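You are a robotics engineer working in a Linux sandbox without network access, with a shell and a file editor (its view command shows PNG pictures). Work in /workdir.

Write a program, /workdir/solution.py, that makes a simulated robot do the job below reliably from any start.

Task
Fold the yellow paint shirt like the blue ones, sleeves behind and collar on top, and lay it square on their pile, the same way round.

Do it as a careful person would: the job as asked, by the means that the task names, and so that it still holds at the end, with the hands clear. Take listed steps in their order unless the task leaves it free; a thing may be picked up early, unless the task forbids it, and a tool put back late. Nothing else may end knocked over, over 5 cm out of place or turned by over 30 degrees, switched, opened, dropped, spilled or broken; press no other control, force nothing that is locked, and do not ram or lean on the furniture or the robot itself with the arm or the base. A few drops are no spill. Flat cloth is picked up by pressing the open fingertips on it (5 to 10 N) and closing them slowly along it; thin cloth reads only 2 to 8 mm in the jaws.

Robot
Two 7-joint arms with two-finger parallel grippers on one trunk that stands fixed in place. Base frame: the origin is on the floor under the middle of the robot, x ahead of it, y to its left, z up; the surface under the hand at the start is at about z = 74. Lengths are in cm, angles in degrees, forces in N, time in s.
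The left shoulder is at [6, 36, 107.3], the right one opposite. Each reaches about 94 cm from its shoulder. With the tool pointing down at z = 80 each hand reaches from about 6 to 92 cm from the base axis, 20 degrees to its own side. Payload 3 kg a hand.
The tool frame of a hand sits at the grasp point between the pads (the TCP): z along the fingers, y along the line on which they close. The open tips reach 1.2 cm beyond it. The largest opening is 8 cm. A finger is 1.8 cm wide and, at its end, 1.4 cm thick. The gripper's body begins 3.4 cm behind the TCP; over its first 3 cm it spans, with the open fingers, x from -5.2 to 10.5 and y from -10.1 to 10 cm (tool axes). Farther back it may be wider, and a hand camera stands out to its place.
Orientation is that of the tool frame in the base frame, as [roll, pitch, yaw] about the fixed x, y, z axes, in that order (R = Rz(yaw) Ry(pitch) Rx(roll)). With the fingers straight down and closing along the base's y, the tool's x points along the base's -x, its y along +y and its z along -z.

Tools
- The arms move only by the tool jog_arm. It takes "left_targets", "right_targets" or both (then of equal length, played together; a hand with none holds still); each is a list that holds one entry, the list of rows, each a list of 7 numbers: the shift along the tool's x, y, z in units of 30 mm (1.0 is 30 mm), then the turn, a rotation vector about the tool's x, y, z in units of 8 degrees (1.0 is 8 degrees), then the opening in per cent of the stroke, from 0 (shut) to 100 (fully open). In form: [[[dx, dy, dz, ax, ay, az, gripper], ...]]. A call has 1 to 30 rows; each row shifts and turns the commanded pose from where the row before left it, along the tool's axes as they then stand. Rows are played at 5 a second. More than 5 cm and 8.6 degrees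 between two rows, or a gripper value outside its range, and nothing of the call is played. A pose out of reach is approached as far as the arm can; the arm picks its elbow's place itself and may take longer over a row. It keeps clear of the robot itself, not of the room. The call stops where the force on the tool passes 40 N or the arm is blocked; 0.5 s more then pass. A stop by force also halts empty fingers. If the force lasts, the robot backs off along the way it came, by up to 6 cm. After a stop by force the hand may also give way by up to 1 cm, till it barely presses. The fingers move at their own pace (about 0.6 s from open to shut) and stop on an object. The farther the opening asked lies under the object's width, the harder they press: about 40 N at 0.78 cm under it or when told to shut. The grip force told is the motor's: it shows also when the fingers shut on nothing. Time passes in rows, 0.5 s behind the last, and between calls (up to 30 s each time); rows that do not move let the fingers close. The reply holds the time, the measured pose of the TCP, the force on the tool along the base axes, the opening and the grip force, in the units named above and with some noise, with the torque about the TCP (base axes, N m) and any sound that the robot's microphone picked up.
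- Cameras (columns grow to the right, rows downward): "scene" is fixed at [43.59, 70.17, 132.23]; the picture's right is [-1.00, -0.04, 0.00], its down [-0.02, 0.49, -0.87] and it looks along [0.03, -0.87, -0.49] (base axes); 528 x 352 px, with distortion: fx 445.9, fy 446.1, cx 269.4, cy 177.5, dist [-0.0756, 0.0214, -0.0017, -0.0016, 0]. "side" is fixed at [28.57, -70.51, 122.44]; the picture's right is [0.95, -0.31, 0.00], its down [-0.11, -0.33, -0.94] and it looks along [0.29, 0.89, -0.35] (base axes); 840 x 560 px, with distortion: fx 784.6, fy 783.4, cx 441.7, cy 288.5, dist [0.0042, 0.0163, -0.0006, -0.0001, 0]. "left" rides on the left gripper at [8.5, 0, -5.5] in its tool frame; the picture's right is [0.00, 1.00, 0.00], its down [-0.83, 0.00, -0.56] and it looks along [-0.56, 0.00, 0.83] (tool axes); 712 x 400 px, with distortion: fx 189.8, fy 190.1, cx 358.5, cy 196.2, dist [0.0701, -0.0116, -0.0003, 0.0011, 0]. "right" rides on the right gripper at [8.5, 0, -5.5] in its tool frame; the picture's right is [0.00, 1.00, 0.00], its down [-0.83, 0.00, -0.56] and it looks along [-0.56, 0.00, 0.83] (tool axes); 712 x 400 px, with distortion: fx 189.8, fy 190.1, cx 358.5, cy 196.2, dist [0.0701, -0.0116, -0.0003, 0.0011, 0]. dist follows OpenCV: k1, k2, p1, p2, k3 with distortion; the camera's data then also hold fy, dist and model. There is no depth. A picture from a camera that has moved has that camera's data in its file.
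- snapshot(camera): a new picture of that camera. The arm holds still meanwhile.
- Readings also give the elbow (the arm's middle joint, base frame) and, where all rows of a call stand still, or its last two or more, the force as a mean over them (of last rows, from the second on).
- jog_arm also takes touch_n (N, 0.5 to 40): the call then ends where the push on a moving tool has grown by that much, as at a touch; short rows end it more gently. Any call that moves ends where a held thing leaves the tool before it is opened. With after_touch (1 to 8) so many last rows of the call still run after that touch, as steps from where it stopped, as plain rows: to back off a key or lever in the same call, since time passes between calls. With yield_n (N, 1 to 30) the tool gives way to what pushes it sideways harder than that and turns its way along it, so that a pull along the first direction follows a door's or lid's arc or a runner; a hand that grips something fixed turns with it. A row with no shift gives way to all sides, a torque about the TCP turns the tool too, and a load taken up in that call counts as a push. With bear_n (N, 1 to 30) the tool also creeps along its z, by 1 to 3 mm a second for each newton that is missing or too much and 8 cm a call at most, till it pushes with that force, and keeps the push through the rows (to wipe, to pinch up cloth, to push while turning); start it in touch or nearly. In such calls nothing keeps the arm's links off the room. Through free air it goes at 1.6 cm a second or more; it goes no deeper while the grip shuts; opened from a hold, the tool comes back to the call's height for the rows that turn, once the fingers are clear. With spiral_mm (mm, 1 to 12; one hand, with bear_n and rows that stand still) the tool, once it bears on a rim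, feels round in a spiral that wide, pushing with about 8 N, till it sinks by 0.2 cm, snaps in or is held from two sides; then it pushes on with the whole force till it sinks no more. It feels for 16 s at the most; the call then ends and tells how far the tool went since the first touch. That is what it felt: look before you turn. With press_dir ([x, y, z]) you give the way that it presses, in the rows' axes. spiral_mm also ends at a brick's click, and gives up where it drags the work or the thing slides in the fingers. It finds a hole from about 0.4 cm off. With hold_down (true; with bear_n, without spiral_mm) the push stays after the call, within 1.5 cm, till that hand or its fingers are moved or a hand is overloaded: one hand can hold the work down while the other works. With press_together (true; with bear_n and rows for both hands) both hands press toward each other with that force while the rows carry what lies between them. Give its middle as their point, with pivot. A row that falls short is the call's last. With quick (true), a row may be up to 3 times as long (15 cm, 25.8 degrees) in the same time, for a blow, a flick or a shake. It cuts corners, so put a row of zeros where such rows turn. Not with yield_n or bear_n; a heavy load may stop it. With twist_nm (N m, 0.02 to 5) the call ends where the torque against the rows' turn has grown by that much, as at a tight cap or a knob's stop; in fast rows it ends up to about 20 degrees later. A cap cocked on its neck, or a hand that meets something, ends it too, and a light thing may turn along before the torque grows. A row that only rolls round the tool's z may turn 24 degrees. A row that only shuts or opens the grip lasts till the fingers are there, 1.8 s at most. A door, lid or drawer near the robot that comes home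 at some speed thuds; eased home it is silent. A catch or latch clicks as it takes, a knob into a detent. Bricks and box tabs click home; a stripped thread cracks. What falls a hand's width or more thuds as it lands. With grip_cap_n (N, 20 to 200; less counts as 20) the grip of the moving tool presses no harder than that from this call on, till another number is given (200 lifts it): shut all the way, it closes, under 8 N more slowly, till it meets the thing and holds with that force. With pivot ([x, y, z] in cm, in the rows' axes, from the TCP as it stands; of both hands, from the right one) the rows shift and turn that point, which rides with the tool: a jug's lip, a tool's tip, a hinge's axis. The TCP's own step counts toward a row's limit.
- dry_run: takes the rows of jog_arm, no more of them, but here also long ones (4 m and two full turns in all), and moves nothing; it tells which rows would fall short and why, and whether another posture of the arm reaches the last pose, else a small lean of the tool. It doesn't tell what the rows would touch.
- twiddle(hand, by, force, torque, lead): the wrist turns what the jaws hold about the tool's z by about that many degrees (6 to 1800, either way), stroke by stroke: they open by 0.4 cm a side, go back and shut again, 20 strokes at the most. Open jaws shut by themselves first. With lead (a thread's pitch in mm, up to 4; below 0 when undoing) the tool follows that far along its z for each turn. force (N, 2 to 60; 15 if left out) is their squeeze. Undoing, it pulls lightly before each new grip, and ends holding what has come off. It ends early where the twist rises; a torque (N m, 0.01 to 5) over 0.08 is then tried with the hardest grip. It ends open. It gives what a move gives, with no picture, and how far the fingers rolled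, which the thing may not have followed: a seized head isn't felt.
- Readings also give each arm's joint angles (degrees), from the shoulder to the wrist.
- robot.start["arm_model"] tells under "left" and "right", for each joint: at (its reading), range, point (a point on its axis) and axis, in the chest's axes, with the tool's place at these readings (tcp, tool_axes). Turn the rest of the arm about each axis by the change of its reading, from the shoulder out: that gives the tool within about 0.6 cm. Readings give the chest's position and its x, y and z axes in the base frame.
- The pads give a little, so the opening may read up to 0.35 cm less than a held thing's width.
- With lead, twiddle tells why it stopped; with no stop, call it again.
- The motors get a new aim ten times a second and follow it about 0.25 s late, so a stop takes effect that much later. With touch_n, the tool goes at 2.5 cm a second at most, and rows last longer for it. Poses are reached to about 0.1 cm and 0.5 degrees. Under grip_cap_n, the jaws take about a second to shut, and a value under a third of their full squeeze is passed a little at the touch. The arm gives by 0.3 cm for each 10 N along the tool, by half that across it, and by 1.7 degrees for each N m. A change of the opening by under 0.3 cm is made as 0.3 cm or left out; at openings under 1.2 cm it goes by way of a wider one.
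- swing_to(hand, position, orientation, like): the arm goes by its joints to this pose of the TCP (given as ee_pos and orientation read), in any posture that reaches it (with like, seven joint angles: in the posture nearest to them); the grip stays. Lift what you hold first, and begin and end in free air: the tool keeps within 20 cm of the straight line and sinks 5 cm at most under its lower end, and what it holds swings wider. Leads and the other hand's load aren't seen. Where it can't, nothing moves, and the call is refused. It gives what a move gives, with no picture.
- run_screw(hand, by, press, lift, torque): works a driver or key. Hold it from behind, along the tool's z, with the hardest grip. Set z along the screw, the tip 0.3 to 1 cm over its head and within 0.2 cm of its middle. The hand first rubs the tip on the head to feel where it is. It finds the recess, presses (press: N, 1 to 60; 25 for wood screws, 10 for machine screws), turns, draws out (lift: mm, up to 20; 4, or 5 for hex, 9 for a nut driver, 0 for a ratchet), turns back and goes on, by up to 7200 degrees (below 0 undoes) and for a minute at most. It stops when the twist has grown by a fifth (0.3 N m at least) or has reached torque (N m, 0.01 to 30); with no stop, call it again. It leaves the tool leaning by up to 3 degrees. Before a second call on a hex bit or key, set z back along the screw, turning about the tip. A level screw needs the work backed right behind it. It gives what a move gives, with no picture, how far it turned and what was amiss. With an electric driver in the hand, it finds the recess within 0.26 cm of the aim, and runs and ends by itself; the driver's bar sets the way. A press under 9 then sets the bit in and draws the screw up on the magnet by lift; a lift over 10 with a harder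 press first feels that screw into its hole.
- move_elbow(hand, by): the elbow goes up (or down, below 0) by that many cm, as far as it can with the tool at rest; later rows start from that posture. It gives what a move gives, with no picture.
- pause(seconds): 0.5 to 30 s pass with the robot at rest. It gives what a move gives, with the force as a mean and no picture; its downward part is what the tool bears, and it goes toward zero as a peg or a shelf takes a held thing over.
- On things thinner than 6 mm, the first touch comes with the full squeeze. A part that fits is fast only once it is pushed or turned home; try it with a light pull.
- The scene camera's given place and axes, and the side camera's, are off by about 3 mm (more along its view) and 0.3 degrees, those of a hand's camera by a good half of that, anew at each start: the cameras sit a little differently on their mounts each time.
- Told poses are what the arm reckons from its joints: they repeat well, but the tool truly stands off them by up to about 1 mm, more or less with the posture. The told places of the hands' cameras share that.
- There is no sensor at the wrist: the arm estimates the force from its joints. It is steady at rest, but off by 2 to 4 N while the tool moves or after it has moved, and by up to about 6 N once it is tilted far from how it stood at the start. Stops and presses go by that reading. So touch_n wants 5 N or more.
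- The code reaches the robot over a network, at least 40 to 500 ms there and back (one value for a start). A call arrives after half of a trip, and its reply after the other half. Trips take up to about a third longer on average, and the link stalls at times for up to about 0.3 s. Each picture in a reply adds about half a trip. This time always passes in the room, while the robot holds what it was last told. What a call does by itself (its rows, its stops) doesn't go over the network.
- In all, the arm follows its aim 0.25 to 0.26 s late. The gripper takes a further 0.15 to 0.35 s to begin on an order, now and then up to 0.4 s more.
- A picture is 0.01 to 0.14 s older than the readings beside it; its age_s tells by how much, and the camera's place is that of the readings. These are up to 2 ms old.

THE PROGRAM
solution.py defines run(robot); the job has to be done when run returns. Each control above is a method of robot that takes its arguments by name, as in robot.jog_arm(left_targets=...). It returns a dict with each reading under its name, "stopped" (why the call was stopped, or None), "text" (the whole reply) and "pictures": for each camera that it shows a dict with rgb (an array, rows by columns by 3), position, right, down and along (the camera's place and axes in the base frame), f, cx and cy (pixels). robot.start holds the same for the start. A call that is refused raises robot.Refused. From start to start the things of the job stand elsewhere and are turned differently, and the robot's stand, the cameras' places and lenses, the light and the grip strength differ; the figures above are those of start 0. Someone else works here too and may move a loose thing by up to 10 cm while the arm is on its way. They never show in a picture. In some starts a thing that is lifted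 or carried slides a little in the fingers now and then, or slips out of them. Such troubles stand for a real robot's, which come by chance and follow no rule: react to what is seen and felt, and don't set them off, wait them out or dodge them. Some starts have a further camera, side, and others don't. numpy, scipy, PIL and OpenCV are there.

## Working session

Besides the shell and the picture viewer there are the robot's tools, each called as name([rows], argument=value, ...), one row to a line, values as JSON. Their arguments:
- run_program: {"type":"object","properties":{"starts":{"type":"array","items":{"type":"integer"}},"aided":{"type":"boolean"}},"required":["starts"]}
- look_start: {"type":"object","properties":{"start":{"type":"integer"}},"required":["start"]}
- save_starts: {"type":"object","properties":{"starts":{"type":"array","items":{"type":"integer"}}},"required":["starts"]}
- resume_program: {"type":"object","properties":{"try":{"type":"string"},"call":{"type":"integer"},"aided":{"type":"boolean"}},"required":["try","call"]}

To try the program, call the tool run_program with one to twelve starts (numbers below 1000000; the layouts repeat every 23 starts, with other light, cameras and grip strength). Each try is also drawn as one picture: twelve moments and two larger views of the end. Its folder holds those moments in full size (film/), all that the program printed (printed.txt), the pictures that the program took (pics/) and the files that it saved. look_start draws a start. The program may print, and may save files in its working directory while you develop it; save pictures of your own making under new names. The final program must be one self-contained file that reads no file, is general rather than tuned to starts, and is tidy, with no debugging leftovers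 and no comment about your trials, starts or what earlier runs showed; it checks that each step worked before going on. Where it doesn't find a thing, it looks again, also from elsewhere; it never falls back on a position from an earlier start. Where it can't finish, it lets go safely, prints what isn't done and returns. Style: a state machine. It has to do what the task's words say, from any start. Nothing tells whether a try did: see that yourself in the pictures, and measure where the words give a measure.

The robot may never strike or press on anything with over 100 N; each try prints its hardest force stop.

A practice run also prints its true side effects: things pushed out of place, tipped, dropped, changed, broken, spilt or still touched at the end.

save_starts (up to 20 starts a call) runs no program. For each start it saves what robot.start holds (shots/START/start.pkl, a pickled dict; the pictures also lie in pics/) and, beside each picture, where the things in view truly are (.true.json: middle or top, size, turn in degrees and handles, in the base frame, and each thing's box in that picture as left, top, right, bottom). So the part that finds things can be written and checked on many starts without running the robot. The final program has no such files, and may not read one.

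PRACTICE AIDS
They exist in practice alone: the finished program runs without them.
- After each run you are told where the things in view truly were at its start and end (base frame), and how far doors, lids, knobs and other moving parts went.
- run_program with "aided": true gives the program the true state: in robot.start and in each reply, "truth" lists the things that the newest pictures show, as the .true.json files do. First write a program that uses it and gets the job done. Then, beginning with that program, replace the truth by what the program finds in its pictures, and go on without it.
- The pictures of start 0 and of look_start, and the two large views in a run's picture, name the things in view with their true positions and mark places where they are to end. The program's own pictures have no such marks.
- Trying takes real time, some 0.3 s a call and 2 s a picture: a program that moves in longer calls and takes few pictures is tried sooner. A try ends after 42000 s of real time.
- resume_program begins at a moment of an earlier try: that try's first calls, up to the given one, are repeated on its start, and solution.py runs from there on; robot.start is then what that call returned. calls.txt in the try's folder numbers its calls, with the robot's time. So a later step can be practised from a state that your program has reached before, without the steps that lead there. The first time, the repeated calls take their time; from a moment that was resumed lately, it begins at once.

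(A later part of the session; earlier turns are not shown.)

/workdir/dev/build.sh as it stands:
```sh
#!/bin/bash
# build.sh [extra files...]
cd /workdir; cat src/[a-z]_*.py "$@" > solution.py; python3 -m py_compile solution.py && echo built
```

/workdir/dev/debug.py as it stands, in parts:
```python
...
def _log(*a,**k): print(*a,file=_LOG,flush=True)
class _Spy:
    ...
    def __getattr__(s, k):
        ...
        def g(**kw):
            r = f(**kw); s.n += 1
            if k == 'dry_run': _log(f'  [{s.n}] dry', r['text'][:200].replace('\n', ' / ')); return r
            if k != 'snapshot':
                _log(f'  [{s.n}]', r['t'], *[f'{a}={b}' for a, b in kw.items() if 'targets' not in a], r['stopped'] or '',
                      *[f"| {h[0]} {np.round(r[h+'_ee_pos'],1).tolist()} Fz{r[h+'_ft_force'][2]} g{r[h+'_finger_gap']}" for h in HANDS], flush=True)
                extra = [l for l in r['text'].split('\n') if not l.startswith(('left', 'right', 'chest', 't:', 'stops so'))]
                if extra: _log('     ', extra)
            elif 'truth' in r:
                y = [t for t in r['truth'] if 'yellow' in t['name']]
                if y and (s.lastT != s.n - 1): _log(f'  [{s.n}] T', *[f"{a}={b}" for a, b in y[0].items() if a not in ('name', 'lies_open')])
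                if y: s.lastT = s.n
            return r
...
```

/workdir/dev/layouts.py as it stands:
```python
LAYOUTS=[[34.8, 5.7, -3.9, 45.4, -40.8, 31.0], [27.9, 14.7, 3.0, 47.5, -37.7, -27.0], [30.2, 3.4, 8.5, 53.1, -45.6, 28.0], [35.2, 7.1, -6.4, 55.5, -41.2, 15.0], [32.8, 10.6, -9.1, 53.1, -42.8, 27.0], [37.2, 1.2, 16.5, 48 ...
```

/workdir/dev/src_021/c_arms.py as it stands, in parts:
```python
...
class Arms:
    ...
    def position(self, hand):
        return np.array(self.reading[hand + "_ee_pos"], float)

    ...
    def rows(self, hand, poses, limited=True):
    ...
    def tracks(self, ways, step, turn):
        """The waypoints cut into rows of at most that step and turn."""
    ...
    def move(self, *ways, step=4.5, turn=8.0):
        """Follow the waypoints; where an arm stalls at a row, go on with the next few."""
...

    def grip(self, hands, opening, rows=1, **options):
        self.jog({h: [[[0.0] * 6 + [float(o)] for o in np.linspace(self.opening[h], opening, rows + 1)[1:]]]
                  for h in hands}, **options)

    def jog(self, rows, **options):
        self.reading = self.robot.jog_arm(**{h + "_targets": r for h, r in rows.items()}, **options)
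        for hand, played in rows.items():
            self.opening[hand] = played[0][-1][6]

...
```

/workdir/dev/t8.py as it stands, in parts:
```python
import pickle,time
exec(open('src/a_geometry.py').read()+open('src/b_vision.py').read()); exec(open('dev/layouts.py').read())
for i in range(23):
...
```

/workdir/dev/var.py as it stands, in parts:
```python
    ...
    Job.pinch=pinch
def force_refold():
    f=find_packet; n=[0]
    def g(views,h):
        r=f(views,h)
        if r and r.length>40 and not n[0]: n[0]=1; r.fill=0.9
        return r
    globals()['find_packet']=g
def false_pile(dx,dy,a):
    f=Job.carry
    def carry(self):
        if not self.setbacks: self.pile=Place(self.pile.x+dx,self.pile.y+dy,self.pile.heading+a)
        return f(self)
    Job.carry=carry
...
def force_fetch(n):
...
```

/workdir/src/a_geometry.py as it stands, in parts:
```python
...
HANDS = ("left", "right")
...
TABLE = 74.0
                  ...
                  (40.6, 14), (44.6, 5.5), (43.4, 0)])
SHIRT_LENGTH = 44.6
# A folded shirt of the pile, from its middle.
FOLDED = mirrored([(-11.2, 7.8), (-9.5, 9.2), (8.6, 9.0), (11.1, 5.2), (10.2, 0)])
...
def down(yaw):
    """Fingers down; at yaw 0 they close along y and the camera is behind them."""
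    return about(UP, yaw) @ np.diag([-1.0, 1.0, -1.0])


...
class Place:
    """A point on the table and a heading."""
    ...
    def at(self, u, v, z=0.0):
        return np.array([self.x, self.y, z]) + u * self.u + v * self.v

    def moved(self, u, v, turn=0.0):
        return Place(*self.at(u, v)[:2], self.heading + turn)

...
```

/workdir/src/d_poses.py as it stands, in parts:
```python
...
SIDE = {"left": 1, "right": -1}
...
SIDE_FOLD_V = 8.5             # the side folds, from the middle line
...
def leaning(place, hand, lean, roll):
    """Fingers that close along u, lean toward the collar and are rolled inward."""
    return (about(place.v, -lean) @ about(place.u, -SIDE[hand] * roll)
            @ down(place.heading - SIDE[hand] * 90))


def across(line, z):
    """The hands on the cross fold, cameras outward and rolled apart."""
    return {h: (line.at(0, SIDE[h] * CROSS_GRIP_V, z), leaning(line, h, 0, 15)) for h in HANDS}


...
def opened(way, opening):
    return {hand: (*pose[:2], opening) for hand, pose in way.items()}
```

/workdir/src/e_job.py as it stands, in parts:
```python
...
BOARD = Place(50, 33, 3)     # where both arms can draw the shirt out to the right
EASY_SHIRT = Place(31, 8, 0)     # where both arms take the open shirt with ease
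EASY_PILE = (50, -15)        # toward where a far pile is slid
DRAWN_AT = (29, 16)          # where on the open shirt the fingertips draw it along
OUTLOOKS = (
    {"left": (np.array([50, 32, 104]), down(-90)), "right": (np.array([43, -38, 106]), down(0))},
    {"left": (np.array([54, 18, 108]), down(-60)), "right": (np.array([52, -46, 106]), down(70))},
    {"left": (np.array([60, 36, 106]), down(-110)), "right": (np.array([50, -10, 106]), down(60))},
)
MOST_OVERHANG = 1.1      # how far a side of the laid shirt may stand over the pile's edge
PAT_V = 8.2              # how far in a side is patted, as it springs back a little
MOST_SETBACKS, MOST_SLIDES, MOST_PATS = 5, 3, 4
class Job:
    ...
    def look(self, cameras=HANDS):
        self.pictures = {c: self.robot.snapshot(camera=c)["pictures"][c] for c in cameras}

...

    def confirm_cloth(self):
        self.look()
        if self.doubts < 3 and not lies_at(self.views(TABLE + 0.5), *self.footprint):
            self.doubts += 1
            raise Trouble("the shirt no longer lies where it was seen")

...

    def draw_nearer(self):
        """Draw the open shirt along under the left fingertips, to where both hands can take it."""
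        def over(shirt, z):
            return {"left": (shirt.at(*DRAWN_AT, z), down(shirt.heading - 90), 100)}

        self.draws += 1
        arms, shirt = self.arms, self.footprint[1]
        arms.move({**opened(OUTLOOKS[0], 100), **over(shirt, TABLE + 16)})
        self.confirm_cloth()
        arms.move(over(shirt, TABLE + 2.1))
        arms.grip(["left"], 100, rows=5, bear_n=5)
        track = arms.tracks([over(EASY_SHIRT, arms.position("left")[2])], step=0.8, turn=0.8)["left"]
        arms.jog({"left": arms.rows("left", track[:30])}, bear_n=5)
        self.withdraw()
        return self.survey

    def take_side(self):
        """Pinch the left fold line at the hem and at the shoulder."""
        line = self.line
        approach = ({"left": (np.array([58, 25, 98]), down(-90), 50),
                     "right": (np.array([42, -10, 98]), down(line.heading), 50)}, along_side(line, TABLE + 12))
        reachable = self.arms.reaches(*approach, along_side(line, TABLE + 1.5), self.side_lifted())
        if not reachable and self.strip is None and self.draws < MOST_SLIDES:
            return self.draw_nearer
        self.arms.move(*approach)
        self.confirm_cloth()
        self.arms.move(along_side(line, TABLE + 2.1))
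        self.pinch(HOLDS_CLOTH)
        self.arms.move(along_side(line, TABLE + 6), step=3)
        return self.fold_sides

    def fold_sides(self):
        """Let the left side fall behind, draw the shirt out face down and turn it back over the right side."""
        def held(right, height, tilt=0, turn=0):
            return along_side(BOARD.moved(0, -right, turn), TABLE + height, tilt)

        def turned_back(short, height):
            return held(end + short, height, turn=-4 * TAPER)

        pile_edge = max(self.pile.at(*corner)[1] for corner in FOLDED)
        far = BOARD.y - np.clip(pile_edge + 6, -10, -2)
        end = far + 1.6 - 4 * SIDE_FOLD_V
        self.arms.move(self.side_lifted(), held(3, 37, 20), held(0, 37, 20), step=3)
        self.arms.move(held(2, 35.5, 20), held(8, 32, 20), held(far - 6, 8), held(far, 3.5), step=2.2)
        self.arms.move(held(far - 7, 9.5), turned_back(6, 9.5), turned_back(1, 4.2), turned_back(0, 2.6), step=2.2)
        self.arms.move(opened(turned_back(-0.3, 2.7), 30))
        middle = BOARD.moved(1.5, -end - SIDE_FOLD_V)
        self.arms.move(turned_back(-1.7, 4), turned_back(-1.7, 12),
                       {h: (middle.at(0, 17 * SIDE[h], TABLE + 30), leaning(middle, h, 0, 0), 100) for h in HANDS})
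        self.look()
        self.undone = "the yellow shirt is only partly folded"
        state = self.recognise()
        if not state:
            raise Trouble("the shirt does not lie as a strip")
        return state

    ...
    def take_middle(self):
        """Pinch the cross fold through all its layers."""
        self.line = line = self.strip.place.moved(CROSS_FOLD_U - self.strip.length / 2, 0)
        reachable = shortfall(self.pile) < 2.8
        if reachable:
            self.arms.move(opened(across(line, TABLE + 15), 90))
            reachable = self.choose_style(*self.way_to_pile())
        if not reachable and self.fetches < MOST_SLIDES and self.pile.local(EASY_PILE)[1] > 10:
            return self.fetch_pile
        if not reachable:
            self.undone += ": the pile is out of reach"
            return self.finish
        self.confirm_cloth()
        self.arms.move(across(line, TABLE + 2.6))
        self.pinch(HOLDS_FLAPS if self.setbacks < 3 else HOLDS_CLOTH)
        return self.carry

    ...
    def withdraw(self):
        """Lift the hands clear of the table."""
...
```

```bash
cd /workdir && grep '^SHIRT' dev/sweep.txt | grep -v ' ok$' | cut -c1-200; grep -c '^SHIRT' dev/sweep.txt; for s in 6907 6909 6918 6921; do echo == $s; grep -E '> find_shirt|bear_n=5|T ' runs/029_start$s/log.txt | head -12 | cut -c1-220; done
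```

```text
SHIRT (56.2, -10.6) at -23.8 degrees left: row 2, 3, 4, 5 (row 2: meet the other arm; short by 2.3 cm and 6.0 degrees/ right: row 2, 3, 4, 5, 6 (row 2: meet the other arm; short by 0.4 cm and 0.0 degr
SHIRT (58.2, -6.5) at -20.0 degrees left: row 2, 3, 4 (row 2: the arm is stretched; short by 0.4 cm and 1.0 degrees
SHIRT (55.3, -6.3) at -23.0 degrees left: row 4 (row 4: meet the other arm; short by 1.9 cm and 0.0 degrees
SHIRT (60.8, -4.7) at -6.6 degrees left: row 4 (row 4: the arm is stretched; short by 7.5 cm and 0.0 degrees
SHIRT (59.7, -10.3) at -10.2 degrees left: row 2, 3, 4, 5 (row 2: the arm is stretched; short by 1.7 cm and 4.0 degrees/ right: row 5 (row 5: meet the other arm; short by 31.8 cm and 23.0 degrees
SHIRT (59.4, -2.0) at -17.8 degrees left: row 4 (row 4: meet the other arm; short by 4.8 cm and 0.0 degrees/ right: row 4 (row 4: meet the other arm; short by 0.6 cm and 0.0 degrees
SHIRT (59.1, -8.0) at -25.1 degrees left: row 2, 3, 4, 5 (row 2: the arm is stretched; short by 3.5 cm and 10.0 degrees
SHIRT (58.1, -4.8) at -21.0 degrees left: row 3, 4 (row 3: meet the other arm; short by 4.6 cm and 0.0 degrees/ right: row 4 (row 4: meet the other arm; short by 5.0 cm and 0.0 degrees
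SHIRT (60.2, -6.0) at -9.0 degrees left: row 3, 4 (row 3: the arm is stretched; short by 1.2 cm and 0.0 degrees/ right: row 4 (row 4: meet the other arm; short by 0.9 cm and 0.0 degrees
SHIRT (60.5, 0.6) at -16.6 degrees left: row 4 (row 4: meet the other arm; short by 2.3 cm and 0.0 degrees
SHIRT (61.5, 2.0) at -18.5 degrees left: row 3, 4 (row 3: meet the other arm; short by 3.5 cm and 0.0 degrees/ right: row 4 (row 4: meet the other arm; short by 6.4 cm and 0.0 degrees
SHIRT (61.4, -8.8) at -2.8 degrees left: row 2, 3, 4, 5 (row 2: the arm is stretched; short by 0.6 cm and 1.0 degrees
SHIRT (58.5, -5.6) at -9.4 degrees left: row 4 (row 4: the arm is stretched; short by 1.3 cm and 0.0 degrees
SHIRT (60.1, -2.0) at -15.9 degrees left: row 4 (row 4: meet the other arm; short by 6.2 cm and 0.0 degrees/ right: row 4 (row 4: meet the other arm; short by 2.3 cm and 0.0 degrees
SHIRT (60.4, -5.9) at -23.9 degrees left: row 2, 3, 4, 5 (row 2: the arm is stretched; short by 3.2 cm and 9.0 degrees
SHIRT (56.4, -10.4) at -16.9 degrees left: row 3, 4, 6 (row 3: meet the other arm; short by 8.2 cm and 0.0 degrees/ right: row 4 (row 4: meet the other arm; short by 5.9 cm and 0.0 degrees
SHIRT (60.8, -5.8) at -1.0 degrees left: row 4 (row 4: the arm is stretched; short by 4.1 cm and 0.0 degrees
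SHIRT (59.9, -4.7) at -18.0 degrees left: row 2, 3, 4 (row 2: meet the other arm; short by 1.4 cm and 4.0 degrees/ right: row 2, 3, 4, 5, 6 (row 2: meet the other arm; short by 0.8 cm and 0.0 degrees
SHIRT (59.8, -8.1) at -23.0 degrees left: row 2, 3, 4, 5 (row 2: the arm is stretched; short by 3.7 cm and 10.0 degrees
SHIRT (56.0, -8.1) at -21.8 degrees left: row 3, 4 (row 3: meet the other arm; short by 3.4 cm and 0.0 degrees/ right: row 4 (row 4: meet the other arm; short by 2.6 cm and 0.0 degrees
SHIRT (60.4, -2.9) at -12.8 degrees left: row 4 (row 4: meet the other arm; short by 7.5 cm and 0.0 degrees
210
== 6907
  [2] T centre=[58.6, 10.3, 74.2] corners=[[31.0, 17.4, 74.2], [43.0, -13.6, 74.2], [78.4, -9.0, 74.3], [60.1, 38.0, 74.3]] top_z=74.9 own_corners=[[31.0, 17.4, 74.2], [43.0, -13.6, 74.2], [78.4, -9.0, 74.3], [60.1, 38.0
   > find_shirt (36.9, 1.7) at 21.2 degrees 0.99
  [5] T centre=[58.6, 10.3, 74.2] corners=[[31.0, 17.4, 74.2], [43.0, -13.6, 74.2], [78.4, -9.0, 74.3], [60.1, 38.0, 74.3]] top_z=74.9 own_corners=[[31.0, 17.4, 74.2], [43.0, -13.6, 74.2], [78.4, -9.0, 74.3], [60.1, 38.0
  [8] 8.8 bear_n=5  | l [58.2, 27.0, 75.5] Fz6.9 g8.0 | r [43.0, -38.0, 106.0] Fz-0.2 g8.0
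  [9] 14.9 bear_n=5  | l [60.0, 24.0, 75.5] Fz4.5 g7.98 | r [43.0, -38.0, 106.0] Fz-0.1 g8.0
  [12] T centre=[59.0, 9.8, 74.3] corners=[[31.8, 18.0, 74.2], [42.9, -13.4, 74.2], [78.4, -9.0, 74.2], [63.7, 35.2, 74.4]] top_z=76.3 own_corners=[[31.8, 18.0, 74.2], [42.9, -13.4, 74.2], [78.4, -9.0, 74.2], [64.7, 34.5
   > find_shirt (37.1, 1.9) at 19.4 degrees 0.96
  [16] T centre=[59.0, 9.8, 74.3] corners=[[31.8, 18.0, 74.2], [42.9, -13.4, 74.2], [78.4, -9.0, 74.2], [63.7, 35.2, 74.4]] top_z=76.3 own_corners=[[31.8, 18.0, 74.2], [42.9, -13.4, 74.2], [78.4, -9.0, 74.2], [64.7, 34.5
  [27] T centre=[53.3, 15.5, 74.7] corners=[[30.0, 23.7, 74.5], [30.9, 6.3, 74.5], [72.8, 7.4, 74.6], [74.1, 22.7, 74.4]] top_z=76.3 own_corners=[[29.7, 18.1, 74.2], [30.8, 13.1, 74.1], [65.2, 21.9, 74.1], [64.7, 8.7, 75
   > find_shirt (73.6, 16.9) at -176.7 degrees 0.52
  [31] T centre=[53.3, 15.5, 74.7] corners=[[30.0, 23.7, 74.5], [30.9, 6.3, 74.5], [72.8, 7.4, 74.6], [74.1, 22.7, 74.4]] top_z=76.3 own_corners=[[29.7, 18.1, 74.2], [30.8, 13.1, 74.1], [65.2, 21.9, 74.1], [64.7, 8.7, 75
  [38] T centre=[52.3, -36.0, 93.2] corners=[[47.2, -28.8, 84.3], [54.6, -44.3, 102.1], [59.8, -40.7, 84.3], [55.5, -28.4, 83.8]] top_z=103.6 own_corners=[[50.6, -30.9, 82.0], [50.5, -38.2, 84.0], [48.8, -34.3, 86.4], [5
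== 6909
  [2] T centre=[56.3, 12.5, 74.2] corners=[[28.9, 4.5, 74.2], [58.7, -15.1, 74.3], [75.5, 32.5, 74.3], [40.0, 35.9, 74.2]] top_z=74.9 own_corners=[[40.0, 35.9, 74.2], [28.9, 4.5, 74.2], [58.7, -15.1, 74.3], [75.5, 32.5, 
   > find_shirt (34.4, 19.9) at -19.7 degrees 0.97
  [5] T centre=[56.3, 12.5, 74.2] corners=[[28.9, 4.5, 74.2], [58.7, -15.1, 74.3], [75.5, 32.5, 74.3], [40.0, 35.9, 74.2]] top_z=74.9 own_corners=[[40.0, 35.9, 74.2], [28.9, 4.5, 74.2], [58.7, -15.1, 74.3], [75.5, 32.5, 
  [8] 10.6 bear_n=5  | l [67.2, 25.2, 75.5] Fz4.0 g8.01 | r [43.0, -38.0, 106.0] Fz2.7 g8.01
  [9] 16.4 bear_n=5  | l [60.2, 24.1, 75.5] Fz4.5 g8.01 | r [43.0, -38.0, 106.0] Fz2.7 g8.01
  [12] T centre=[54.6, 12.6, 74.3] corners=[[28.9, 4.4, 74.2], [58.5, -15.0, 74.3], [75.6, 13.5, 74.2], [40.0, 35.6, 74.2]] top_z=76.5 own_corners=[[40.0, 35.6, 74.2], [28.9, 4.4, 74.2], [59.6, -14.5, 74.2], [65.8, 33.7,
   > find_shirt (32.9, 19.0) at -16.1 degrees 0.89
  [16] T centre=[54.6, 12.6, 74.3] corners=[[28.9, 4.4, 74.2], [58.5, -15.0, 74.3], [75.6, 13.5, 74.2], [40.0, 35.6, 74.2]] top_z=76.5 own_corners=[[40.0, 35.6, 74.2], [28.9, 4.4, 74.2], [59.6, -14.5, 74.2], [65.8, 33.7,
  [27] T centre=[52.7, 14.4, 74.9] corners=[[31.5, 23.1, 75.2], [30.3, 5.7, 74.9], [72.7, 8.9, 74.3], [72.0, 22.2, 74.4]] top_z=78.2 own_corners=[[29.7, 15.6, 74.2], [29.6, 11.3, 74.2], [62.9, 23.6, 74.4], [66.1, 8.7, 74
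   > find_shirt (72.6, 15.8) at -171.4 degrees 0.45
  [31] T centre=[52.7, 14.4, 74.9] corners=[[31.5, 23.1, 75.2], [30.3, 5.7, 74.9], [72.7, 8.9, 74.3], [72.0, 22.2, 74.4]] top_z=78.2 own_corners=[[29.7, 15.6, 74.2], [29.6, 11.3, 74.2], [62.9, 23.6, 74.4], [66.1, 8.7, 74
  [42] T centre=[52.3, 14.8, 75.0] corners=[[31.2, 24.7, 74.3], [30.3, 5.6, 74.5], [71.7, 9.0, 74.9], [70.8, 23.6, 75.4]] top_z=77.9 own_corners=[[29.1, 18.1, 74.2], [29.9, 9.1, 74.1], [62.6, 21.5, 74.2], [64.1, 10.0, 74
== 6918
  [2] T centre=[55.5, 0.7, 74.2] corners=[[29.8, -11.7, 74.2], [62.5, -26.1, 74.3], [71.1, 23.6, 74.3], [35.5, 21.1, 74.2]] top_z=74.8 own_corners=[[35.5, 21.1, 74.2], [29.8, -11.7, 74.2], [62.5, -26.1, 74.3], [71.1, 23.
   > find_shirt (32.5, 4.5) at -9.8 degrees 0.98
  [5] T centre=[55.5, 0.7, 74.2] corners=[[29.8, -11.7, 74.2], [62.5, -26.1, 74.3], [71.1, 23.6, 74.3], [35.5, 21.1, 74.2]] top_z=74.8 own_corners=[[35.5, 21.1, 74.2], [29.8, -11.7, 74.2], [62.5, -26.1, 74.3], [71.1, 23.
  [8] 11.0 bear_n=5  | l [63.8, 15.2, 75.6] Fz1.3 g8.0 | r [43.0, -38.0, 106.0] Fz0.7 g8.0
  [9] 14.3 bear_n=5  | l [60.0, 24.0, 75.4] Fz7.3 g8.0 | r [43.0, -38.0, 106.0] Fz1.4 g8.0
  [12] T centre=[54.9, 8.0, 74.2] corners=[[31.2, 23.6, 74.2], [32.9, -9.6, 74.2], [66.5, -16.9, 74.2], [65.7, 33.5, 74.2]] top_z=74.7 own_corners=[[31.2, 23.6, 74.2], [32.9, -9.6, 74.2], [66.5, -16.9, 74.2], [65.7, 33.5
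   > find_shirt (31.5, 7.2) at 1.6 degrees 0.97
  [16] T centre=[54.9, 8.0, 74.2] corners=[[31.2, 23.6, 74.2], [32.9, -9.6, 74.2], [66.5, -16.9, 74.2], [65.7, 33.5, 74.2]] top_z=74.7 own_corners=[[31.2, 23.6, 74.2], [32.9, -9.6, 74.2], [66.5, -16.9, 74.2], [65.7, 33.5
  [27] T centre=[53.2, 15.5, 74.7] corners=[[30.4, 24.1, 75.1], [30.7, 5.7, 74.8], [73.3, 8.2, 75.1], [72.3, 24.2, 74.7]] top_z=76.3 own_corners=[[29.7, 18.7, 74.2], [30.3, 12.6, 74.2], [63.8, 23.1, 74.1], [64.3, 8.7, 75
   > find_shirt (32.1, 26.3) at -39.2 degrees 0.49
  [31] T centre=[53.2, 15.5, 74.7] corners=[[30.4, 24.1, 75.1], [30.7, 5.7, 74.8], [73.3, 8.2, 75.1], [72.3, 24.2, 74.7]] top_z=76.3 own_corners=[[29.7, 18.7, 74.2], [30.3, 12.6, 74.2], [63.8, 23.1, 74.1], [64.3, 8.7, 75
  [38] T centre=[50.6, -43.5, 93.6] corners=[[46.6, -35.8, 102.8], [50.0, -51.8, 101.7], [58.1, -52.3, 85.3], [55.2, -35.9, 84.2]] top_z=103.9 own_corners=[[48.4, -41.5, 83.7], [49.6, -43.0, 83.6], [47.6, -41.5, 85.9], [
== 6921
  [2] T centre=[57.6, -6.0, 74.2] corners=[[33.5, 9.2, 74.2], [35.5, -24.0, 74.2], [70.5, -30.6, 74.3], [67.6, 19.8, 74.3]] top_z=74.9 own_corners=[[33.5, 9.2, 74.2], [35.5, -24.0, 74.2], [70.5, -30.6, 74.3], [67.6, 19.8
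   > find_shirt (34.6, -7.7) at 3.1 degrees 0.99
  [5] T centre=[57.6, -6.0, 74.2] corners=[[33.5, 9.2, 74.2], [35.5, -24.0, 74.2], [70.5, -30.6, 74.3], [67.6, 19.8, 74.3]] top_z=74.9 own_corners=[[33.5, 9.2, 74.2], [35.5, -24.0, 74.2], [70.5, -30.6, 74.3], [67.6, 19.8
  [8] 10.7 bear_n=5  | l [62.7, 9.8, 75.5] Fz3.2 g8.0 | r [43.0, -38.0, 106.1] Fz-1.3 g8.0
  [9] 15.3 bear_n=5  | l [60.0, 24.0, 75.5] Fz5.3 g8.0 | r [43.0, -38.0, 106.1] Fz-0.9 g8.0
  [12] T centre=[56.0, 8.0, 74.2] corners=[[31.0, 21.3, 74.2], [35.9, -11.6, 74.2], [69.9, -15.7, 74.2], [64.8, 34.0, 74.2]] top_z=74.8 own_corners=[[31.0, 21.3, 74.2], [35.9, -11.6, 74.2], [69.9, -15.7, 74.2], [64.8, 34
   > find_shirt (32.8, 5.0) at 6.4 degrees 0.97
  [16] T centre=[56.0, 8.0, 74.2] corners=[[31.0, 21.3, 74.2], [35.9, -11.6, 74.2], [69.9, -15.7, 74.2], [64.8, 34.0, 74.2]] top_z=74.8 own_corners=[[31.0, 21.3, 74.2], [35.9, -11.6, 74.2], [69.9, -15.7, 74.2], [64.8, 34
  [27] T centre=[53.4, 15.6, 74.7] corners=[[30.3, 23.5, 75.2], [31.0, 6.0, 74.2], [73.4, 8.0, 74.9], [71.9, 24.8, 74.2]] top_z=76.3 own_corners=[[29.8, 17.9, 74.2], [30.7, 11.8, 74.1], [64.6, 22.7, 74.1], [64.4, 8.7, 74
   > find_shirt (32.7, 6.0) at 37.2 degrees 0.50
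  [31] T centre=[53.4, 15.6, 74.7] corners=[[30.3, 23.5, 75.2], [31.0, 6.0, 74.2], [73.4, 8.0, 74.9], [71.9, 24.8, 74.2]] top_z=76.3 own_corners=[[29.8, 17.9, 74.2], [30.7, 11.8, 74.1], [64.6, 22.7, 74.1], [64.4, 8.7, 74
  [38] T centre=[46.1, -40.0, 93.6] corners=[[44.4, -47.7, 102.5], [50.0, -47.9, 84.8], [51.9, -33.3, 83.9], [43.8, -31.2, 102.7]] top_z=104.1 own_corners=[[45.6, -37.7, 82.8], [45.5, -41.3, 84.1], [42.9, -41.2, 87.3], [
```

```bash
cd /workdir && cp -r src dev/src_029 && python3 - <<'EOF'
import re
p='src/e_job.py'; s=open(p).read()
s=s.replace('''EASY_SHIRT = Place(31, 8, 0)     # where both arms take the open shirt with ease
''','')
old=s[s.index('    def draw_nearer(self):'):s.index('    def take_side(self):')]
new='''    def draw_nearer(self):
        """Draw the open shirt to the left under the left fingertips, so that both hands can take it."""
        def over(place, z):
            return {"left": (place.at(0, 0, z), down(place.heading - 90), 100)}

        self.draws += 1
        arms, start = self.arms, self.footprint[1].moved(*DRAWN_AT)
        end = Place(start.x - 2, start.y + 11, start.heading - np.clip(start.heading, -10, 10))
        arms.move({**opened(OUTLOOKS[0], 100), **over(start, TABLE + 16)})
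        self.confirm_cloth()
        arms.move(over(start, TABLE + 2.1))
        arms.grip(["left"], 100, rows=5, bear_n=5)
        track = arms.tracks([over(end, arms.position("left")[2])], step=0.8, turn=0.8)["left"]
        arms.jog({"left": arms.rows("left", track)}, bear_n=5)
        self.withdraw()
        return self.survey

'''
s=s.replace(old,new)
s=s.replace('''        if not reachable and self.strip is None and self.draws < MOST_SLIDES:''','''        if not reachable and self.strip is None and line.y < 20 and self.draws < MOST_SLIDES:''')
s=s.replace('''        middle = BOARD.moved(1.5, -end - SIDE_FOLD_V)
        self.arms.move(turned_back(-1.7, 4), turned_back(-1.7, 12),
                       {h: (middle.at(0, 17 * SIDE[h], TABLE + 30), leaning(middle, h, 0, 0), 100) for h in HANDS})
        self.look()
''','''        self.arms.move(turned_back(-1.7, 4), turned_back(-1.7, 12))
        self.rise_over_strip(BOARD.moved(1.5, -end - SIDE_FOLD_V))
        self.look()
''')
s=s.replace('''        if reachable:
            self.arms.move(opened(across(line, TABLE + 15), 90))
''','''        if reachable:
            self.rise_over_strip(self.strip.place)
            self.arms.move(opened(across(line, TABLE + 15), 90))
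''')
s=s.replace('''    def confirm_cloth(self):
''','''    def rise_over_strip(self, place):
        """Hold the hands high on both sides of the strip, with the forearms apart."""
        self.arms.move({h: (place.at(0, 17 * SIDE[h], TABLE + 30), leaning(place, h, 0, 0), 100) for h in HANDS})
        for hand in HANDS:
            self.arms.take_posture(hand, FOREARMS_APART[hand])

    def confirm_cloth(self):
''')
s=s.replace('''MOST_OVERHANG = 1.1 ''','''FOREARMS_APART = {"left": (-11, -14, 17, 138, 5, 55, -85), "right": (7, 7, 29, 115, -4, 58, -55)}
MOST_OVERHANG = 1.1 ''')
open(p,'w').write(s)
p='src/c_arms.py'; s=open(p).read()
s=s.replace('''    def grip(self, hands''','''    def take_posture(self, hand, joints):
        """Bring an arm's joints near these angles, with the hand ending where it is."""
        if np.abs(np.subtract(self.reading[hand + "_joint angles"], joints)).max() > 10:
            with suppress(self.robot.Refused):
                self.reading = self.robot.swing_to(hand=hand, position=self.reading[hand + "_ee_pos"],
                                                   orientation=self.reading[hand + "_orientation"],
                                                   like=list(joints))

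    def grip(self, hands''')
open(p,'w').write(s)
p='src/a_geometry.py'; s=open(p).read()
s=s.replace('SHIRT_LENGTH = 44.6\n','')
open(p,'w').write(s)
EOF
grep -n SHIRT_LENGTH src/*.py dev/debug.py dev/var.py dev/meas.py dev/ends.py dev/tops.py
grep -h '> find_shirt' runs/02[039]_*/log.txt | awk '{print $NF}' | sort -n | uniq -c | tail -20
grep -h '> find_shirt' runs/029_start6909/log.txt; cat runs/029_start6909/printed.txt | head -20
```

```text
      1 0.38
      1 0.41
      1 0.43
      3 0.45
      4 0.48
     10 0.49
      9 0.50
      6 0.51
      4 0.52
      1 0.53
      1 0.54
      1 0.55
      1 0.57
      1 0.89
      1 0.96
      4 0.97
     26 0.98
     16 0.99
   > find_shirt (34.4, 19.9) at -19.7 degrees 0.97
   > find_shirt (32.9, 19.0) at -16.1 degrees 0.89
   > find_shirt (72.6, 15.8) at -171.4 degrees 0.45
   > find_shirt (30.8, 26.5) at -40.3 degrees 0.43
   > find_shirt (72.0, 16.2) at -173.6 degrees 0.45
   > find_shirt (59.8, 5.5) at 159.9 degrees 0.38
   > find_shirt (55.2, 6.7) at 117.4 degrees 0.57
   > find_shirt (28.3, 2.8) at 33.0 degrees 0.41
The sides are not folded evenly (41.9 by 17.1 cm at (51.3, 14.8) at 0.5 degrees); folding them again.
The sides are not folded evenly (41.3 by 18.3 cm at (51.1, 15.3) at 0.0 degrees); folding them again.
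Setback in carry: a move ended 24.8 cm short.
Not done: the yellow shirt is only partly folded: it does not lie flat in view.
```

```bash
cd /workdir && python3 - <<'EOF'
p='dev/var.py'; s=open(p).read()
s=s.replace('''def force_refold():
    f=find_packet; n=[0]
    def g(views,h):
        r=f(views,h)
        if r and r.length>40 and not n[0]: n[0]=1; r.fill=0.9
''','''def force_refold(times=1):
    f=find_packet; n=[0]
    def g(views,h):
        r=f(views,h)
        if r and r.length>40 and n[0]<times: n[0]+=1; r.fill=0.9
''')
import re
s=re.sub(r'VARIANTS=.*','VARIANTS={21:force_draw,18:force_draw,8:force_draw,9:force_refold,1:force_refold,6:lambda:force_refold(2),3:fail_pinch,17:lambda:force_fetch(12),5:lambda:false_pile(4,5,10)}',s)
open(p,'w').write(s)
p='dev/debug.py'; s=open(p).read()
s=s.replace("""                extra = [l""","""                if k=='swing_to' or kw.get('bear_n'): _log('      joints',*[np.round(r[h+'_joint angles']).astype(int).tolist() for h in HANDS])
                extra = [l""")
open(p,'w').write(s)
EOF
dev/build.sh dev/debug.py dev/layouts.py dev/var.py
```

```text
built
```

run_program(starts=[9221,9218,9208,9209,9201,9206,9203,9217,9205,9214,9215,9207], aided=true)

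```text
start 9221: the program ran to its end; ended at 100 s after 49 calls; force stops 0; side effects: none; picture: runs/032_start9221/film.png
truly, at the start (base frame, cm): yellow paint shirt middle [57.6, -6.0, 74.2], its own corners (two of the hem, then the upper outer ends) [[33.5, 9.2, 74.2], [35.5, -24.0, 74.2], [70.5, -30.6, 74.3], [67.6, 19.8, 74.3]], the middle of its top edge [77.9, -4.9, 74.2], 100% lying open; folded blue paint shirt middle [42.6, -40.2, 77.1], turned -87.0 degrees; folded blue paint shirt middle [43.7, -39.6, 75.0], turned -89.0 degrees
truly, at the end (base frame, cm): yellow paint shirt middle [41.8, -40.6, 79.6], its own corners (two of the hem, then the upper outer ends) [[49.6, -37.2, 79.1], [49.5, -40.7, 79.5], [47.2, -38.8, 79.7], [46.4, -46.5, 79.8]], the middle of its top edge [53.0, -40.0, 78.3], 27% lying open; folded blue paint shirt middle [42.6, -40.2, 77.1], turned -87.0 degrees; folded blue paint shirt middle [43.7, -39.6, 75.0], turned -89.0 degrees
The folded shirt measures 21.3 by 18.3 cm at (42.5, -40.8) at 0.0 degrees; the pile is at (42.7, -40.1) at 3.5 degrees.
Done: the yellow shirt lies folded on the pile.

start 9218: the program ran to its end; ended at 82 s after 49 calls; force stops 0; side effects: none; picture: runs/032_start9218/film.png
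truly, at the start (base frame, cm): yellow paint shirt middle [55.5, 0.7, 74.2], its own corners (two of the hem, then the upper outer ends) [[35.6, 21.1, 74.2], [29.8, -11.7, 74.2], [62.5, -26.1, 74.3], [71.1, 23.6, 74.3]], the middle of its top edge [75.5, -2.8, 74.2], 100% lying open; folded blue paint shirt middle [47.0, -44.4, 77.1], turned -77.0 degrees; folded blue paint shirt middle [48.1, -43.2, 75.0], turned -80.0 degrees
truly, at the end (base frame, cm): yellow paint shirt middle [46.5, -44.1, 79.7], its own corners (two of the hem, then the upper outer ends) [[54.4, -37.9, 79.0], [53.2, -45.3, 78.7], [53.1, -44.8, 79.1], [52.5, -48.2, 81.2]], the middle of its top edge [56.6, -39.3, 78.3], 27% lying open; folded blue paint shirt middle [47.0, -44.4, 77.1], turned -77.0 degrees; folded blue paint shirt middle [48.1, -43.2, 75.0], turned -80.0 degrees
truly, parts that move: door lever turns from 0 (shut) to 40 (open) degrees: -0 at the start, -0 to -0 on the way, -0 at the end
The folded shirt measures 21.5 by 18.1 cm at (46.9, -43.9) at 19.2 degrees; the pile is at (46.9, -43.9) at 14.7 degrees.
Done: the yellow shirt lies folded on the pile.

start 9208: the program ran to its end; ended at 81 s after 46 calls; force stops 0; side effects: none; picture: runs/032_start9208/film.png
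truly, at the start (base frame, cm): yellow paint shirt middle [56.1, 5.5, 74.2], its own corners (two of the hem, then the upper outer ends) [[36.0, 25.8, 74.2], [30.5, -7.0, 74.2], [63.2, -21.3, 74.3], [71.6, 28.5, 74.3]], the middle of its top edge [76.1, 2.1, 74.2], 100% lying open; folded blue paint shirt middle [52.9, -41.6, 77.1], turned -93.0 degrees; folded blue paint shirt middle [53.9, -41.6, 75.0], turned -96.0 degrees
truly, at the end (base frame, cm): yellow paint shirt middle [52.4, -41.1, 79.7], its own corners (two of the hem, then the upper outer ends) [[57.7, -39.2, 78.6], [60.2, -41.3, 78.9], [58.1, -37.1, 79.4], [57.2, -47.1, 80.5]], the middle of its top edge [63.8, -40.8, 78.3], 26% lying open; folded blue paint shirt middle [52.9, -41.6, 77.1], turned -93.0 degrees; folded blue paint shirt middle [53.9, -41.6, 75.0], turned -96.0 degrees
truly, parts that move: door lever turns from 0 (shut) to 40 (open) degrees: -0 at the start, -0 to -0 on the way, -0 at the end
The folded shirt measures 21.3 by 18.0 cm at (52.8, -41.1) at -0.1 degrees; the pile is at (53.0, -41.4) at -2.1 degrees.
Done: the yellow shirt lies folded on the pile.

start 9209: the program ran to its end; ended at 117 s after 54 calls; force stops 0; side effects: none; picture: runs/032_start9209/film.png
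truly, at the start (base frame, cm): yellow paint shirt middle [56.3, 12.5, 74.2], its own corners (two of the hem, then the upper outer ends) [[40.0, 35.9, 74.2], [28.9, 4.5, 74.2], [58.7, -15.1, 74.3], [75.5, 32.5, 74.3]], the middle of its top edge [75.4, 5.8, 74.2], 100% lying open; folded blue paint shirt middle [47.5, -37.7, 77.1], turned -90.0 degrees; folded blue paint shirt middle [48.5, -37.4, 75.0], turned -93.0 degrees
truly, at the end (base frame, cm): yellow paint shirt middle [46.9, -37.7, 79.6], its own corners (two of the hem, then the upper outer ends) [[55.1, -33.5, 78.8], [53.5, -39.2, 79.0], [51.6, -38.0, 79.6], [52.3, -43.6, 80.5]], the middle of its top edge [58.4, -35.4, 78.3], 27% lying open; folded blue paint shirt middle [47.5, -37.7, 77.1], turned -90.0 degrees; folded blue paint shirt middle [48.5, -37.4, 75.0], turned -93.0 degrees
The sides are not folded evenly (43.4 by 18.0 cm at (52.0, 15.7) at 1.5 degrees); folding them again.
The folded shirt measures 21.9 by 18.4 cm at (47.4, -37.7) at 6.0 degrees; the pile is at (47.5, -37.6) at 2.5 degrees.
Done: the yellow shirt lies folded on the pile.

start 9201: the program ran to its end; ended at 107 s after 57 calls; force stops 0; side effects: none; picture: runs/032_start9201/film.png
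truly, at the start (base frame, cm): yellow paint shirt middle [51.0, 15.8, 74.2], its own corners (two of the hem, then the upper outer ends) [[27.0, 31.3, 74.2], [28.7, -2.0, 74.2], [63.7, -8.8, 74.3], [61.2, 41.6, 74.3]], the middle of its top edge [71.3, 16.9, 74.2], 100% lying open; folded blue paint shirt middle [47.5, -37.7, 77.1], turned -117.0 degrees; folded blue paint shirt middle [48.4, -37.3, 75.0], turned -120.0 degrees
truly, at the end (base frame, cm): yellow paint shirt middle [46.9, -37.4, 79.7], its own corners (two of the hem, then the upper outer ends) [[55.5, -38.8, 78.3], [51.5, -41.0, 79.6], [52.3, -39.6, 78.9], [48.9, -44.9, 80.4]], the middle of its top edge [58.0, -41.9, 78.3], 28% lying open; folded blue paint shirt middle [47.5, -37.7, 77.1], turned -117.0 degrees; folded blue paint shirt middle [48.4, -37.3, 75.0], turned -120.0 degrees
The sides are not folded evenly (43.4 by 18.1 cm at (51.9, 15.5) at 0.5 degrees); folding them again.
The folded shirt measures 22.1 by 18.4 cm at (47.5, -37.6) at -24.2 degrees; the pile is at (47.5, -37.5) at -26.2 degrees.
Done: the yellow shirt lies folded on the pile.

start 9206: the program ran to its end; ended at 162 s after 83 calls; force stops 0; side effects: none; picture: runs/032_start9206/film.png
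truly, at the start (base frame, cm): yellow paint shirt middle [49.6, 0.6, 74.2], its own corners (two of the hem, then the upper outer ends) [[27.0, 18.0, 74.2], [26.0, -15.3, 74.2], [60.3, -25.0, 74.3], [61.9, 25.5, 74.3]], the middle of its top edge [69.9, 0.0, 74.2], 100% lying open; folded blue paint shirt middle [43.7, -43.1, 77.1], turned -94.0 degrees; folded blue paint shirt middle [44.6, -43.2, 75.0], turned -97.0 degrees
truly, at the end (base frame, cm): yellow paint shirt middle [42.8, -43.3, 79.6], its own corners (two of the hem, then the upper outer ends) [[50.5, -42.6, 78.4], [49.0, -44.4, 78.5], [50.0, -43.2, 78.8], [48.6, -48.7, 81.1]], the middle of its top edge [53.9, -43.3, 78.3], 27% lying open; folded blue paint shirt middle [43.6, -43.1, 77.1], turned -94.0 degrees; folded blue paint shirt middle [44.6, -43.2, 75.0], turned -97.0 degrees
truly, parts that move: door lever turns from 0 (shut) to 40 (open) degrees: -0 at the start, -0 to -0 on the way, -0 at the end
The sides are not folded evenly (43.2 by 17.6 cm at (51.5, 15.7) at 1.0 degrees); folding them again.
The sides are not folded evenly (42.8 by 17.5 cm at (51.6, 15.1) at 0.0 degrees); folding them again.
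The folded shirt measures 21.4 by 19.6 cm at (43.3, -43.5) at -4.2 degrees; the pile is at (43.8, -42.7) at -2.2 degrees.
The folded shirt measures 21.3 by 18.5 cm at (43.4, -43.1) at -1.7 degrees; the pile is at (43.8, -42.7) at -2.2 degrees.
Done: the yellow shirt lies folded on the pile.

start 9203: the program ran to its end; ended at 109 s after 53 calls; force stops 0; side effects: none; picture: runs/032_start9203/film.png
truly, at the start (base frame, cm): yellow paint shirt middle [58.2, 4.5, 74.2], its own corners (two of the hem, then the upper outer ends) [[37.1, 23.6, 74.2], [33.3, -9.5, 74.2], [66.8, -21.9, 74.3], [72.4, 28.2, 74.3]], the middle of its top edge [78.4, 2.2, 74.2], 100% lying open; folded blue paint shirt middle [55.5, -41.2, 77.1], turned -75.0 degrees; folded blue paint shirt middle [56.5, -39.9, 75.0], turned -78.0 degrees
truly, at the end (base frame, cm): yellow paint shirt middle [54.8, -40.9, 79.8], its own corners (two of the hem, then the upper outer ends) [[61.1, -38.1, 78.3], [63.8, -40.2, 78.7], [59.8, -38.7, 79.7], [60.3, -45.8, 80.7]], the middle of its top edge [63.7, -36.3, 78.3], 25% lying open; folded blue paint shirt middle [55.5, -41.2, 77.1], turned -75.0 degrees; folded blue paint shirt middle [56.5, -39.9, 75.0], turned -78.0 degrees
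truly, parts that move: door lever turns from 0 (shut) to 40 (open) degrees: -0 at the start, -0 to -0 on the way, -0 at the end
Setback in take_middle: the fingers caught too little cloth.
The folded shirt measures 20.7 by 17.7 cm at (54.8, -40.6) at 17.8 degrees; the pile is at (55.5, -40.9) at 15.8 degrees.
Done: the yellow shirt lies folded on the pile.

start 9217: the program ran to its end; ended at 114 s after 53 calls; force stops 0; side effects: none; picture: runs/032_start9217/film.png
truly, at the start (base frame, cm): yellow paint shirt middle [53.6, 14.8, 74.2], its own corners (two of the hem, then the upper outer ends) [[30.4, 31.4, 74.2], [30.5, -1.9, 74.2], [65.0, -10.3, 74.2], [65.0, 40.1, 74.2]], the middle of its top edge [73.9, 14.9, 74.2], 100% lying open; folded blue paint shirt middle [53.7, -36.7, 77.1], turned -113.0 degrees; folded blue paint shirt middle [54.6, -36.2, 75.0], turned -116.0 degrees
truly, at the end (base frame, cm): yellow paint shirt middle [51.2, -36.7, 79.7], its own corners (two of the hem, then the upper outer ends) [[58.7, -38.0, 79.0], [57.2, -40.5, 78.9], [55.2, -37.6, 79.1], [53.5, -44.0, 80.1]], the middle of its top edge [61.9, -41.8, 78.3], 28% lying open; folded blue paint shirt middle [51.8, -36.6, 77.1], turned -115.0 degrees; folded blue paint shirt middle [52.7, -36.3, 75.0], turned -115.0 degrees
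The folded shirt measures 21.9 by 18.4 cm at (56.3, -26.6) at -22.2 degrees; the pile is at (56.5, -26.0) at -19.8 degrees.
The folded shirt measures 22.1 by 18.5 cm at (51.7, -36.8) at -27.5 degrees; the pile is at (52.0, -36.3) at -25.0 degrees.
Done: the yellow shirt lies folded on the pile.

start 9205: the program ran to its end; ended at 78 s after 40 calls; force stops 0; side effects: none; picture: runs/032_start9205/film.png
truly, at the start (base frame, cm): yellow paint shirt middle [59.4, 7.8, 74.2], its own corners (two of the hem, then the upper outer ends) [[32.5, 17.2, 74.2], [41.9, -14.8, 74.2], [77.6, -13.2, 74.3], [63.2, 35.2, 74.3]], the middle of its top edge [78.8, 13.5, 74.2], 100% lying open; folded blue paint shirt middle [48.1, -35.0, 77.1], turned -117.0 degrees; folded blue paint shirt middle [49.0, -34.6, 75.0], turned -119.0 degrees
truly, at the end (base frame, cm): yellow paint shirt middle [47.5, -34.5, 79.7], its own corners (two of the hem, then the upper outer ends) [[53.7, -35.1, 79.0], [53.5, -38.0, 78.9], [53.5, -33.7, 79.8], [49.8, -42.4, 80.7]], the middle of its top edge [58.0, -39.2, 78.3], 27% lying open; folded blue paint shirt middle [48.1, -35.0, 77.1], turned -117.0 degrees; folded blue paint shirt middle [49.0, -34.6, 75.0], turned -119.0 degrees
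truly, parts that move: door lever turns from 0 (shut) to 40 (open) degrees: -0 at the start, -0 to -0 on the way, -0 at the end
The folded shirt measures 21.6 by 18.1 cm at (48.1, -34.9) at -26.2 degrees; the pile is at (48.5, -34.9) at -25.2 degrees.
Done: the yellow shirt lies folded on the pile.

start 9214: the program ran to its end; ended at 116 s after 52 calls; force stops 0; side effects: none; picture: runs/032_start9214/film.png
truly, at the start (base frame, cm): yellow paint shirt middle [52.3, 2.6, 74.2], its own corners (two of the hem, then the upper outer ends) [[29.5, 19.6, 74.2], [28.9, -13.6, 74.2], [63.3, -22.8, 74.3], [64.2, 27.6, 74.3]], the middle of its top edge [72.6, 2.2, 74.2], 100% lying open; folded blue paint shirt middle [54.1, -46.3, 77.1], turned -107.0 degrees; folded blue paint shirt middle [55.1, -46.2, 75.0], turned -109.0 degrees
truly, at the end (base frame, cm): yellow paint shirt middle [52.3, -46.0, 79.8], its own corners (two of the hem, then the upper outer ends) [[58.6, -46.1, 78.4], [58.2, -49.3, 78.7], [56.0, -46.8, 78.4], [56.3, -52.6, 80.5]], the middle of its top edge [64.0, -49.5, 78.0], 27% lying open; folded blue paint shirt middle [52.5, -46.6, 77.1], turned -109.0 degrees; folded blue paint shirt middle [53.4, -46.6, 75.0], turned -110.0 degrees
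truly, parts that move: door lever turns from 0 (shut) to 40 (open) degrees: -0 at the start, -0 to -0 on the way, -0 at the end
The folded shirt measures 21.8 by 17.9 cm at (55.4, -38.3) at -12.9 degrees; the pile is at (55.2, -38.4) at -13.9 degrees.
The folded shirt measures 21.8 by 18.0 cm at (52.8, -46.1) at -17.5 degrees; the pile is at (52.7, -46.2) at -18.5 degrees.
Done: the yellow shirt lies folded on the pile.

start 9215: the program ran to its end; ended at 124 s after 53 calls; force stops 0; side effects: none; picture: runs/032_start9215/film.png
truly, at the start (base frame, cm): yellow paint shirt middle [54.2, 0.7, 74.2], its own corners (two of the hem, then the upper outer ends) [[30.8, 17.0, 74.2], [31.3, -16.3, 74.2], [66.1, -24.3, 74.3], [65.3, 26.1, 74.3]], the middle of its top edge [74.5, 1.0, 74.2], 100% lying open; folded blue paint shirt middle [60.7, -50.6, 77.1], turned -85.0 degrees; folded blue paint shirt middle [61.9, -49.9, 75.0], turned -87.0 degrees
truly, at the end (base frame, cm): yellow paint shirt middle [59.4, -51.6, 79.7], its own corners (two of the hem, then the upper outer ends) [[66.0, -48.4, 79.1], [65.4, -52.3, 79.5], [64.3, -52.2, 78.2], [65.9, -56.3, 80.3]], the middle of its top edge [71.4, -51.7, 77.1], 28% lying open; folded blue paint shirt middle [59.4, -51.2, 77.1], turned -87.0 degrees; folded blue paint shirt middle [60.7, -50.7, 75.0], turned -88.0 degrees
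truly, parts that move: door lever turns from 0 (shut) to 40 (open) degrees: -0 at the start, -0 to -0 on the way, -0 at the end
The folded shirt measures 21.5 by 18.0 cm at (59.4, -40.0) at 4.8 degrees; the pile is at (59.0, -40.0) at 5.8 degrees.
The folded shirt measures 21.6 by 18.0 cm at (59.9, -51.4) at 0.0 degrees; the pile is at (59.5, -51.3) at 1.0 degrees.
Done: the yellow shirt lies folded on the pile.

start 9207: the program ran to its end; ended at 81 s after 39 calls; force stops 0; side effects: none; picture: runs/032_start9207/film.png
truly, at the start (base frame, cm): yellow paint shirt middle [58.6, 10.3, 74.2], its own corners (two of the hem, then the upper outer ends) [[31.0, 17.4, 74.2], [43.0, -13.6, 74.2], [78.4, -9.0, 74.3], [60.1, 38.0, 74.3]], the middle of its top edge [77.5, 17.7, 74.2], 100% lying open; folded blue paint shirt middle [49.5, -37.3, 77.1], turned -65.0 degrees; folded blue paint shirt middle [50.2, -36.7, 75.0], turned -68.0 degrees
truly, at the end (base frame, cm): yellow paint shirt middle [49.0, -37.0, 79.7], its own corners (two of the hem, then the upper outer ends) [[54.1, -32.2, 79.4], [55.1, -35.2, 78.9], [54.0, -35.8, 78.7], [56.5, -39.0, 80.5]], the middle of its top edge [59.1, -30.5, 78.2], 29% lying open; folded blue paint shirt middle [49.5, -37.3, 77.1], turned -65.0 degrees; folded blue paint shirt middle [50.2, -36.7, 75.0], turned -68.0 degrees
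truly, parts that move: door lever turns from 0 (shut) to 40 (open) degrees: -0 at the start, -0 to -0 on the way, -0 at the end
The folded shirt measures 21.7 by 18.7 cm at (49.5, -36.7) at 28.5 degrees; the pile is at (49.5, -37.2) at 24.5 degrees.
Done: the yellow shirt lies folded on the pile.
```

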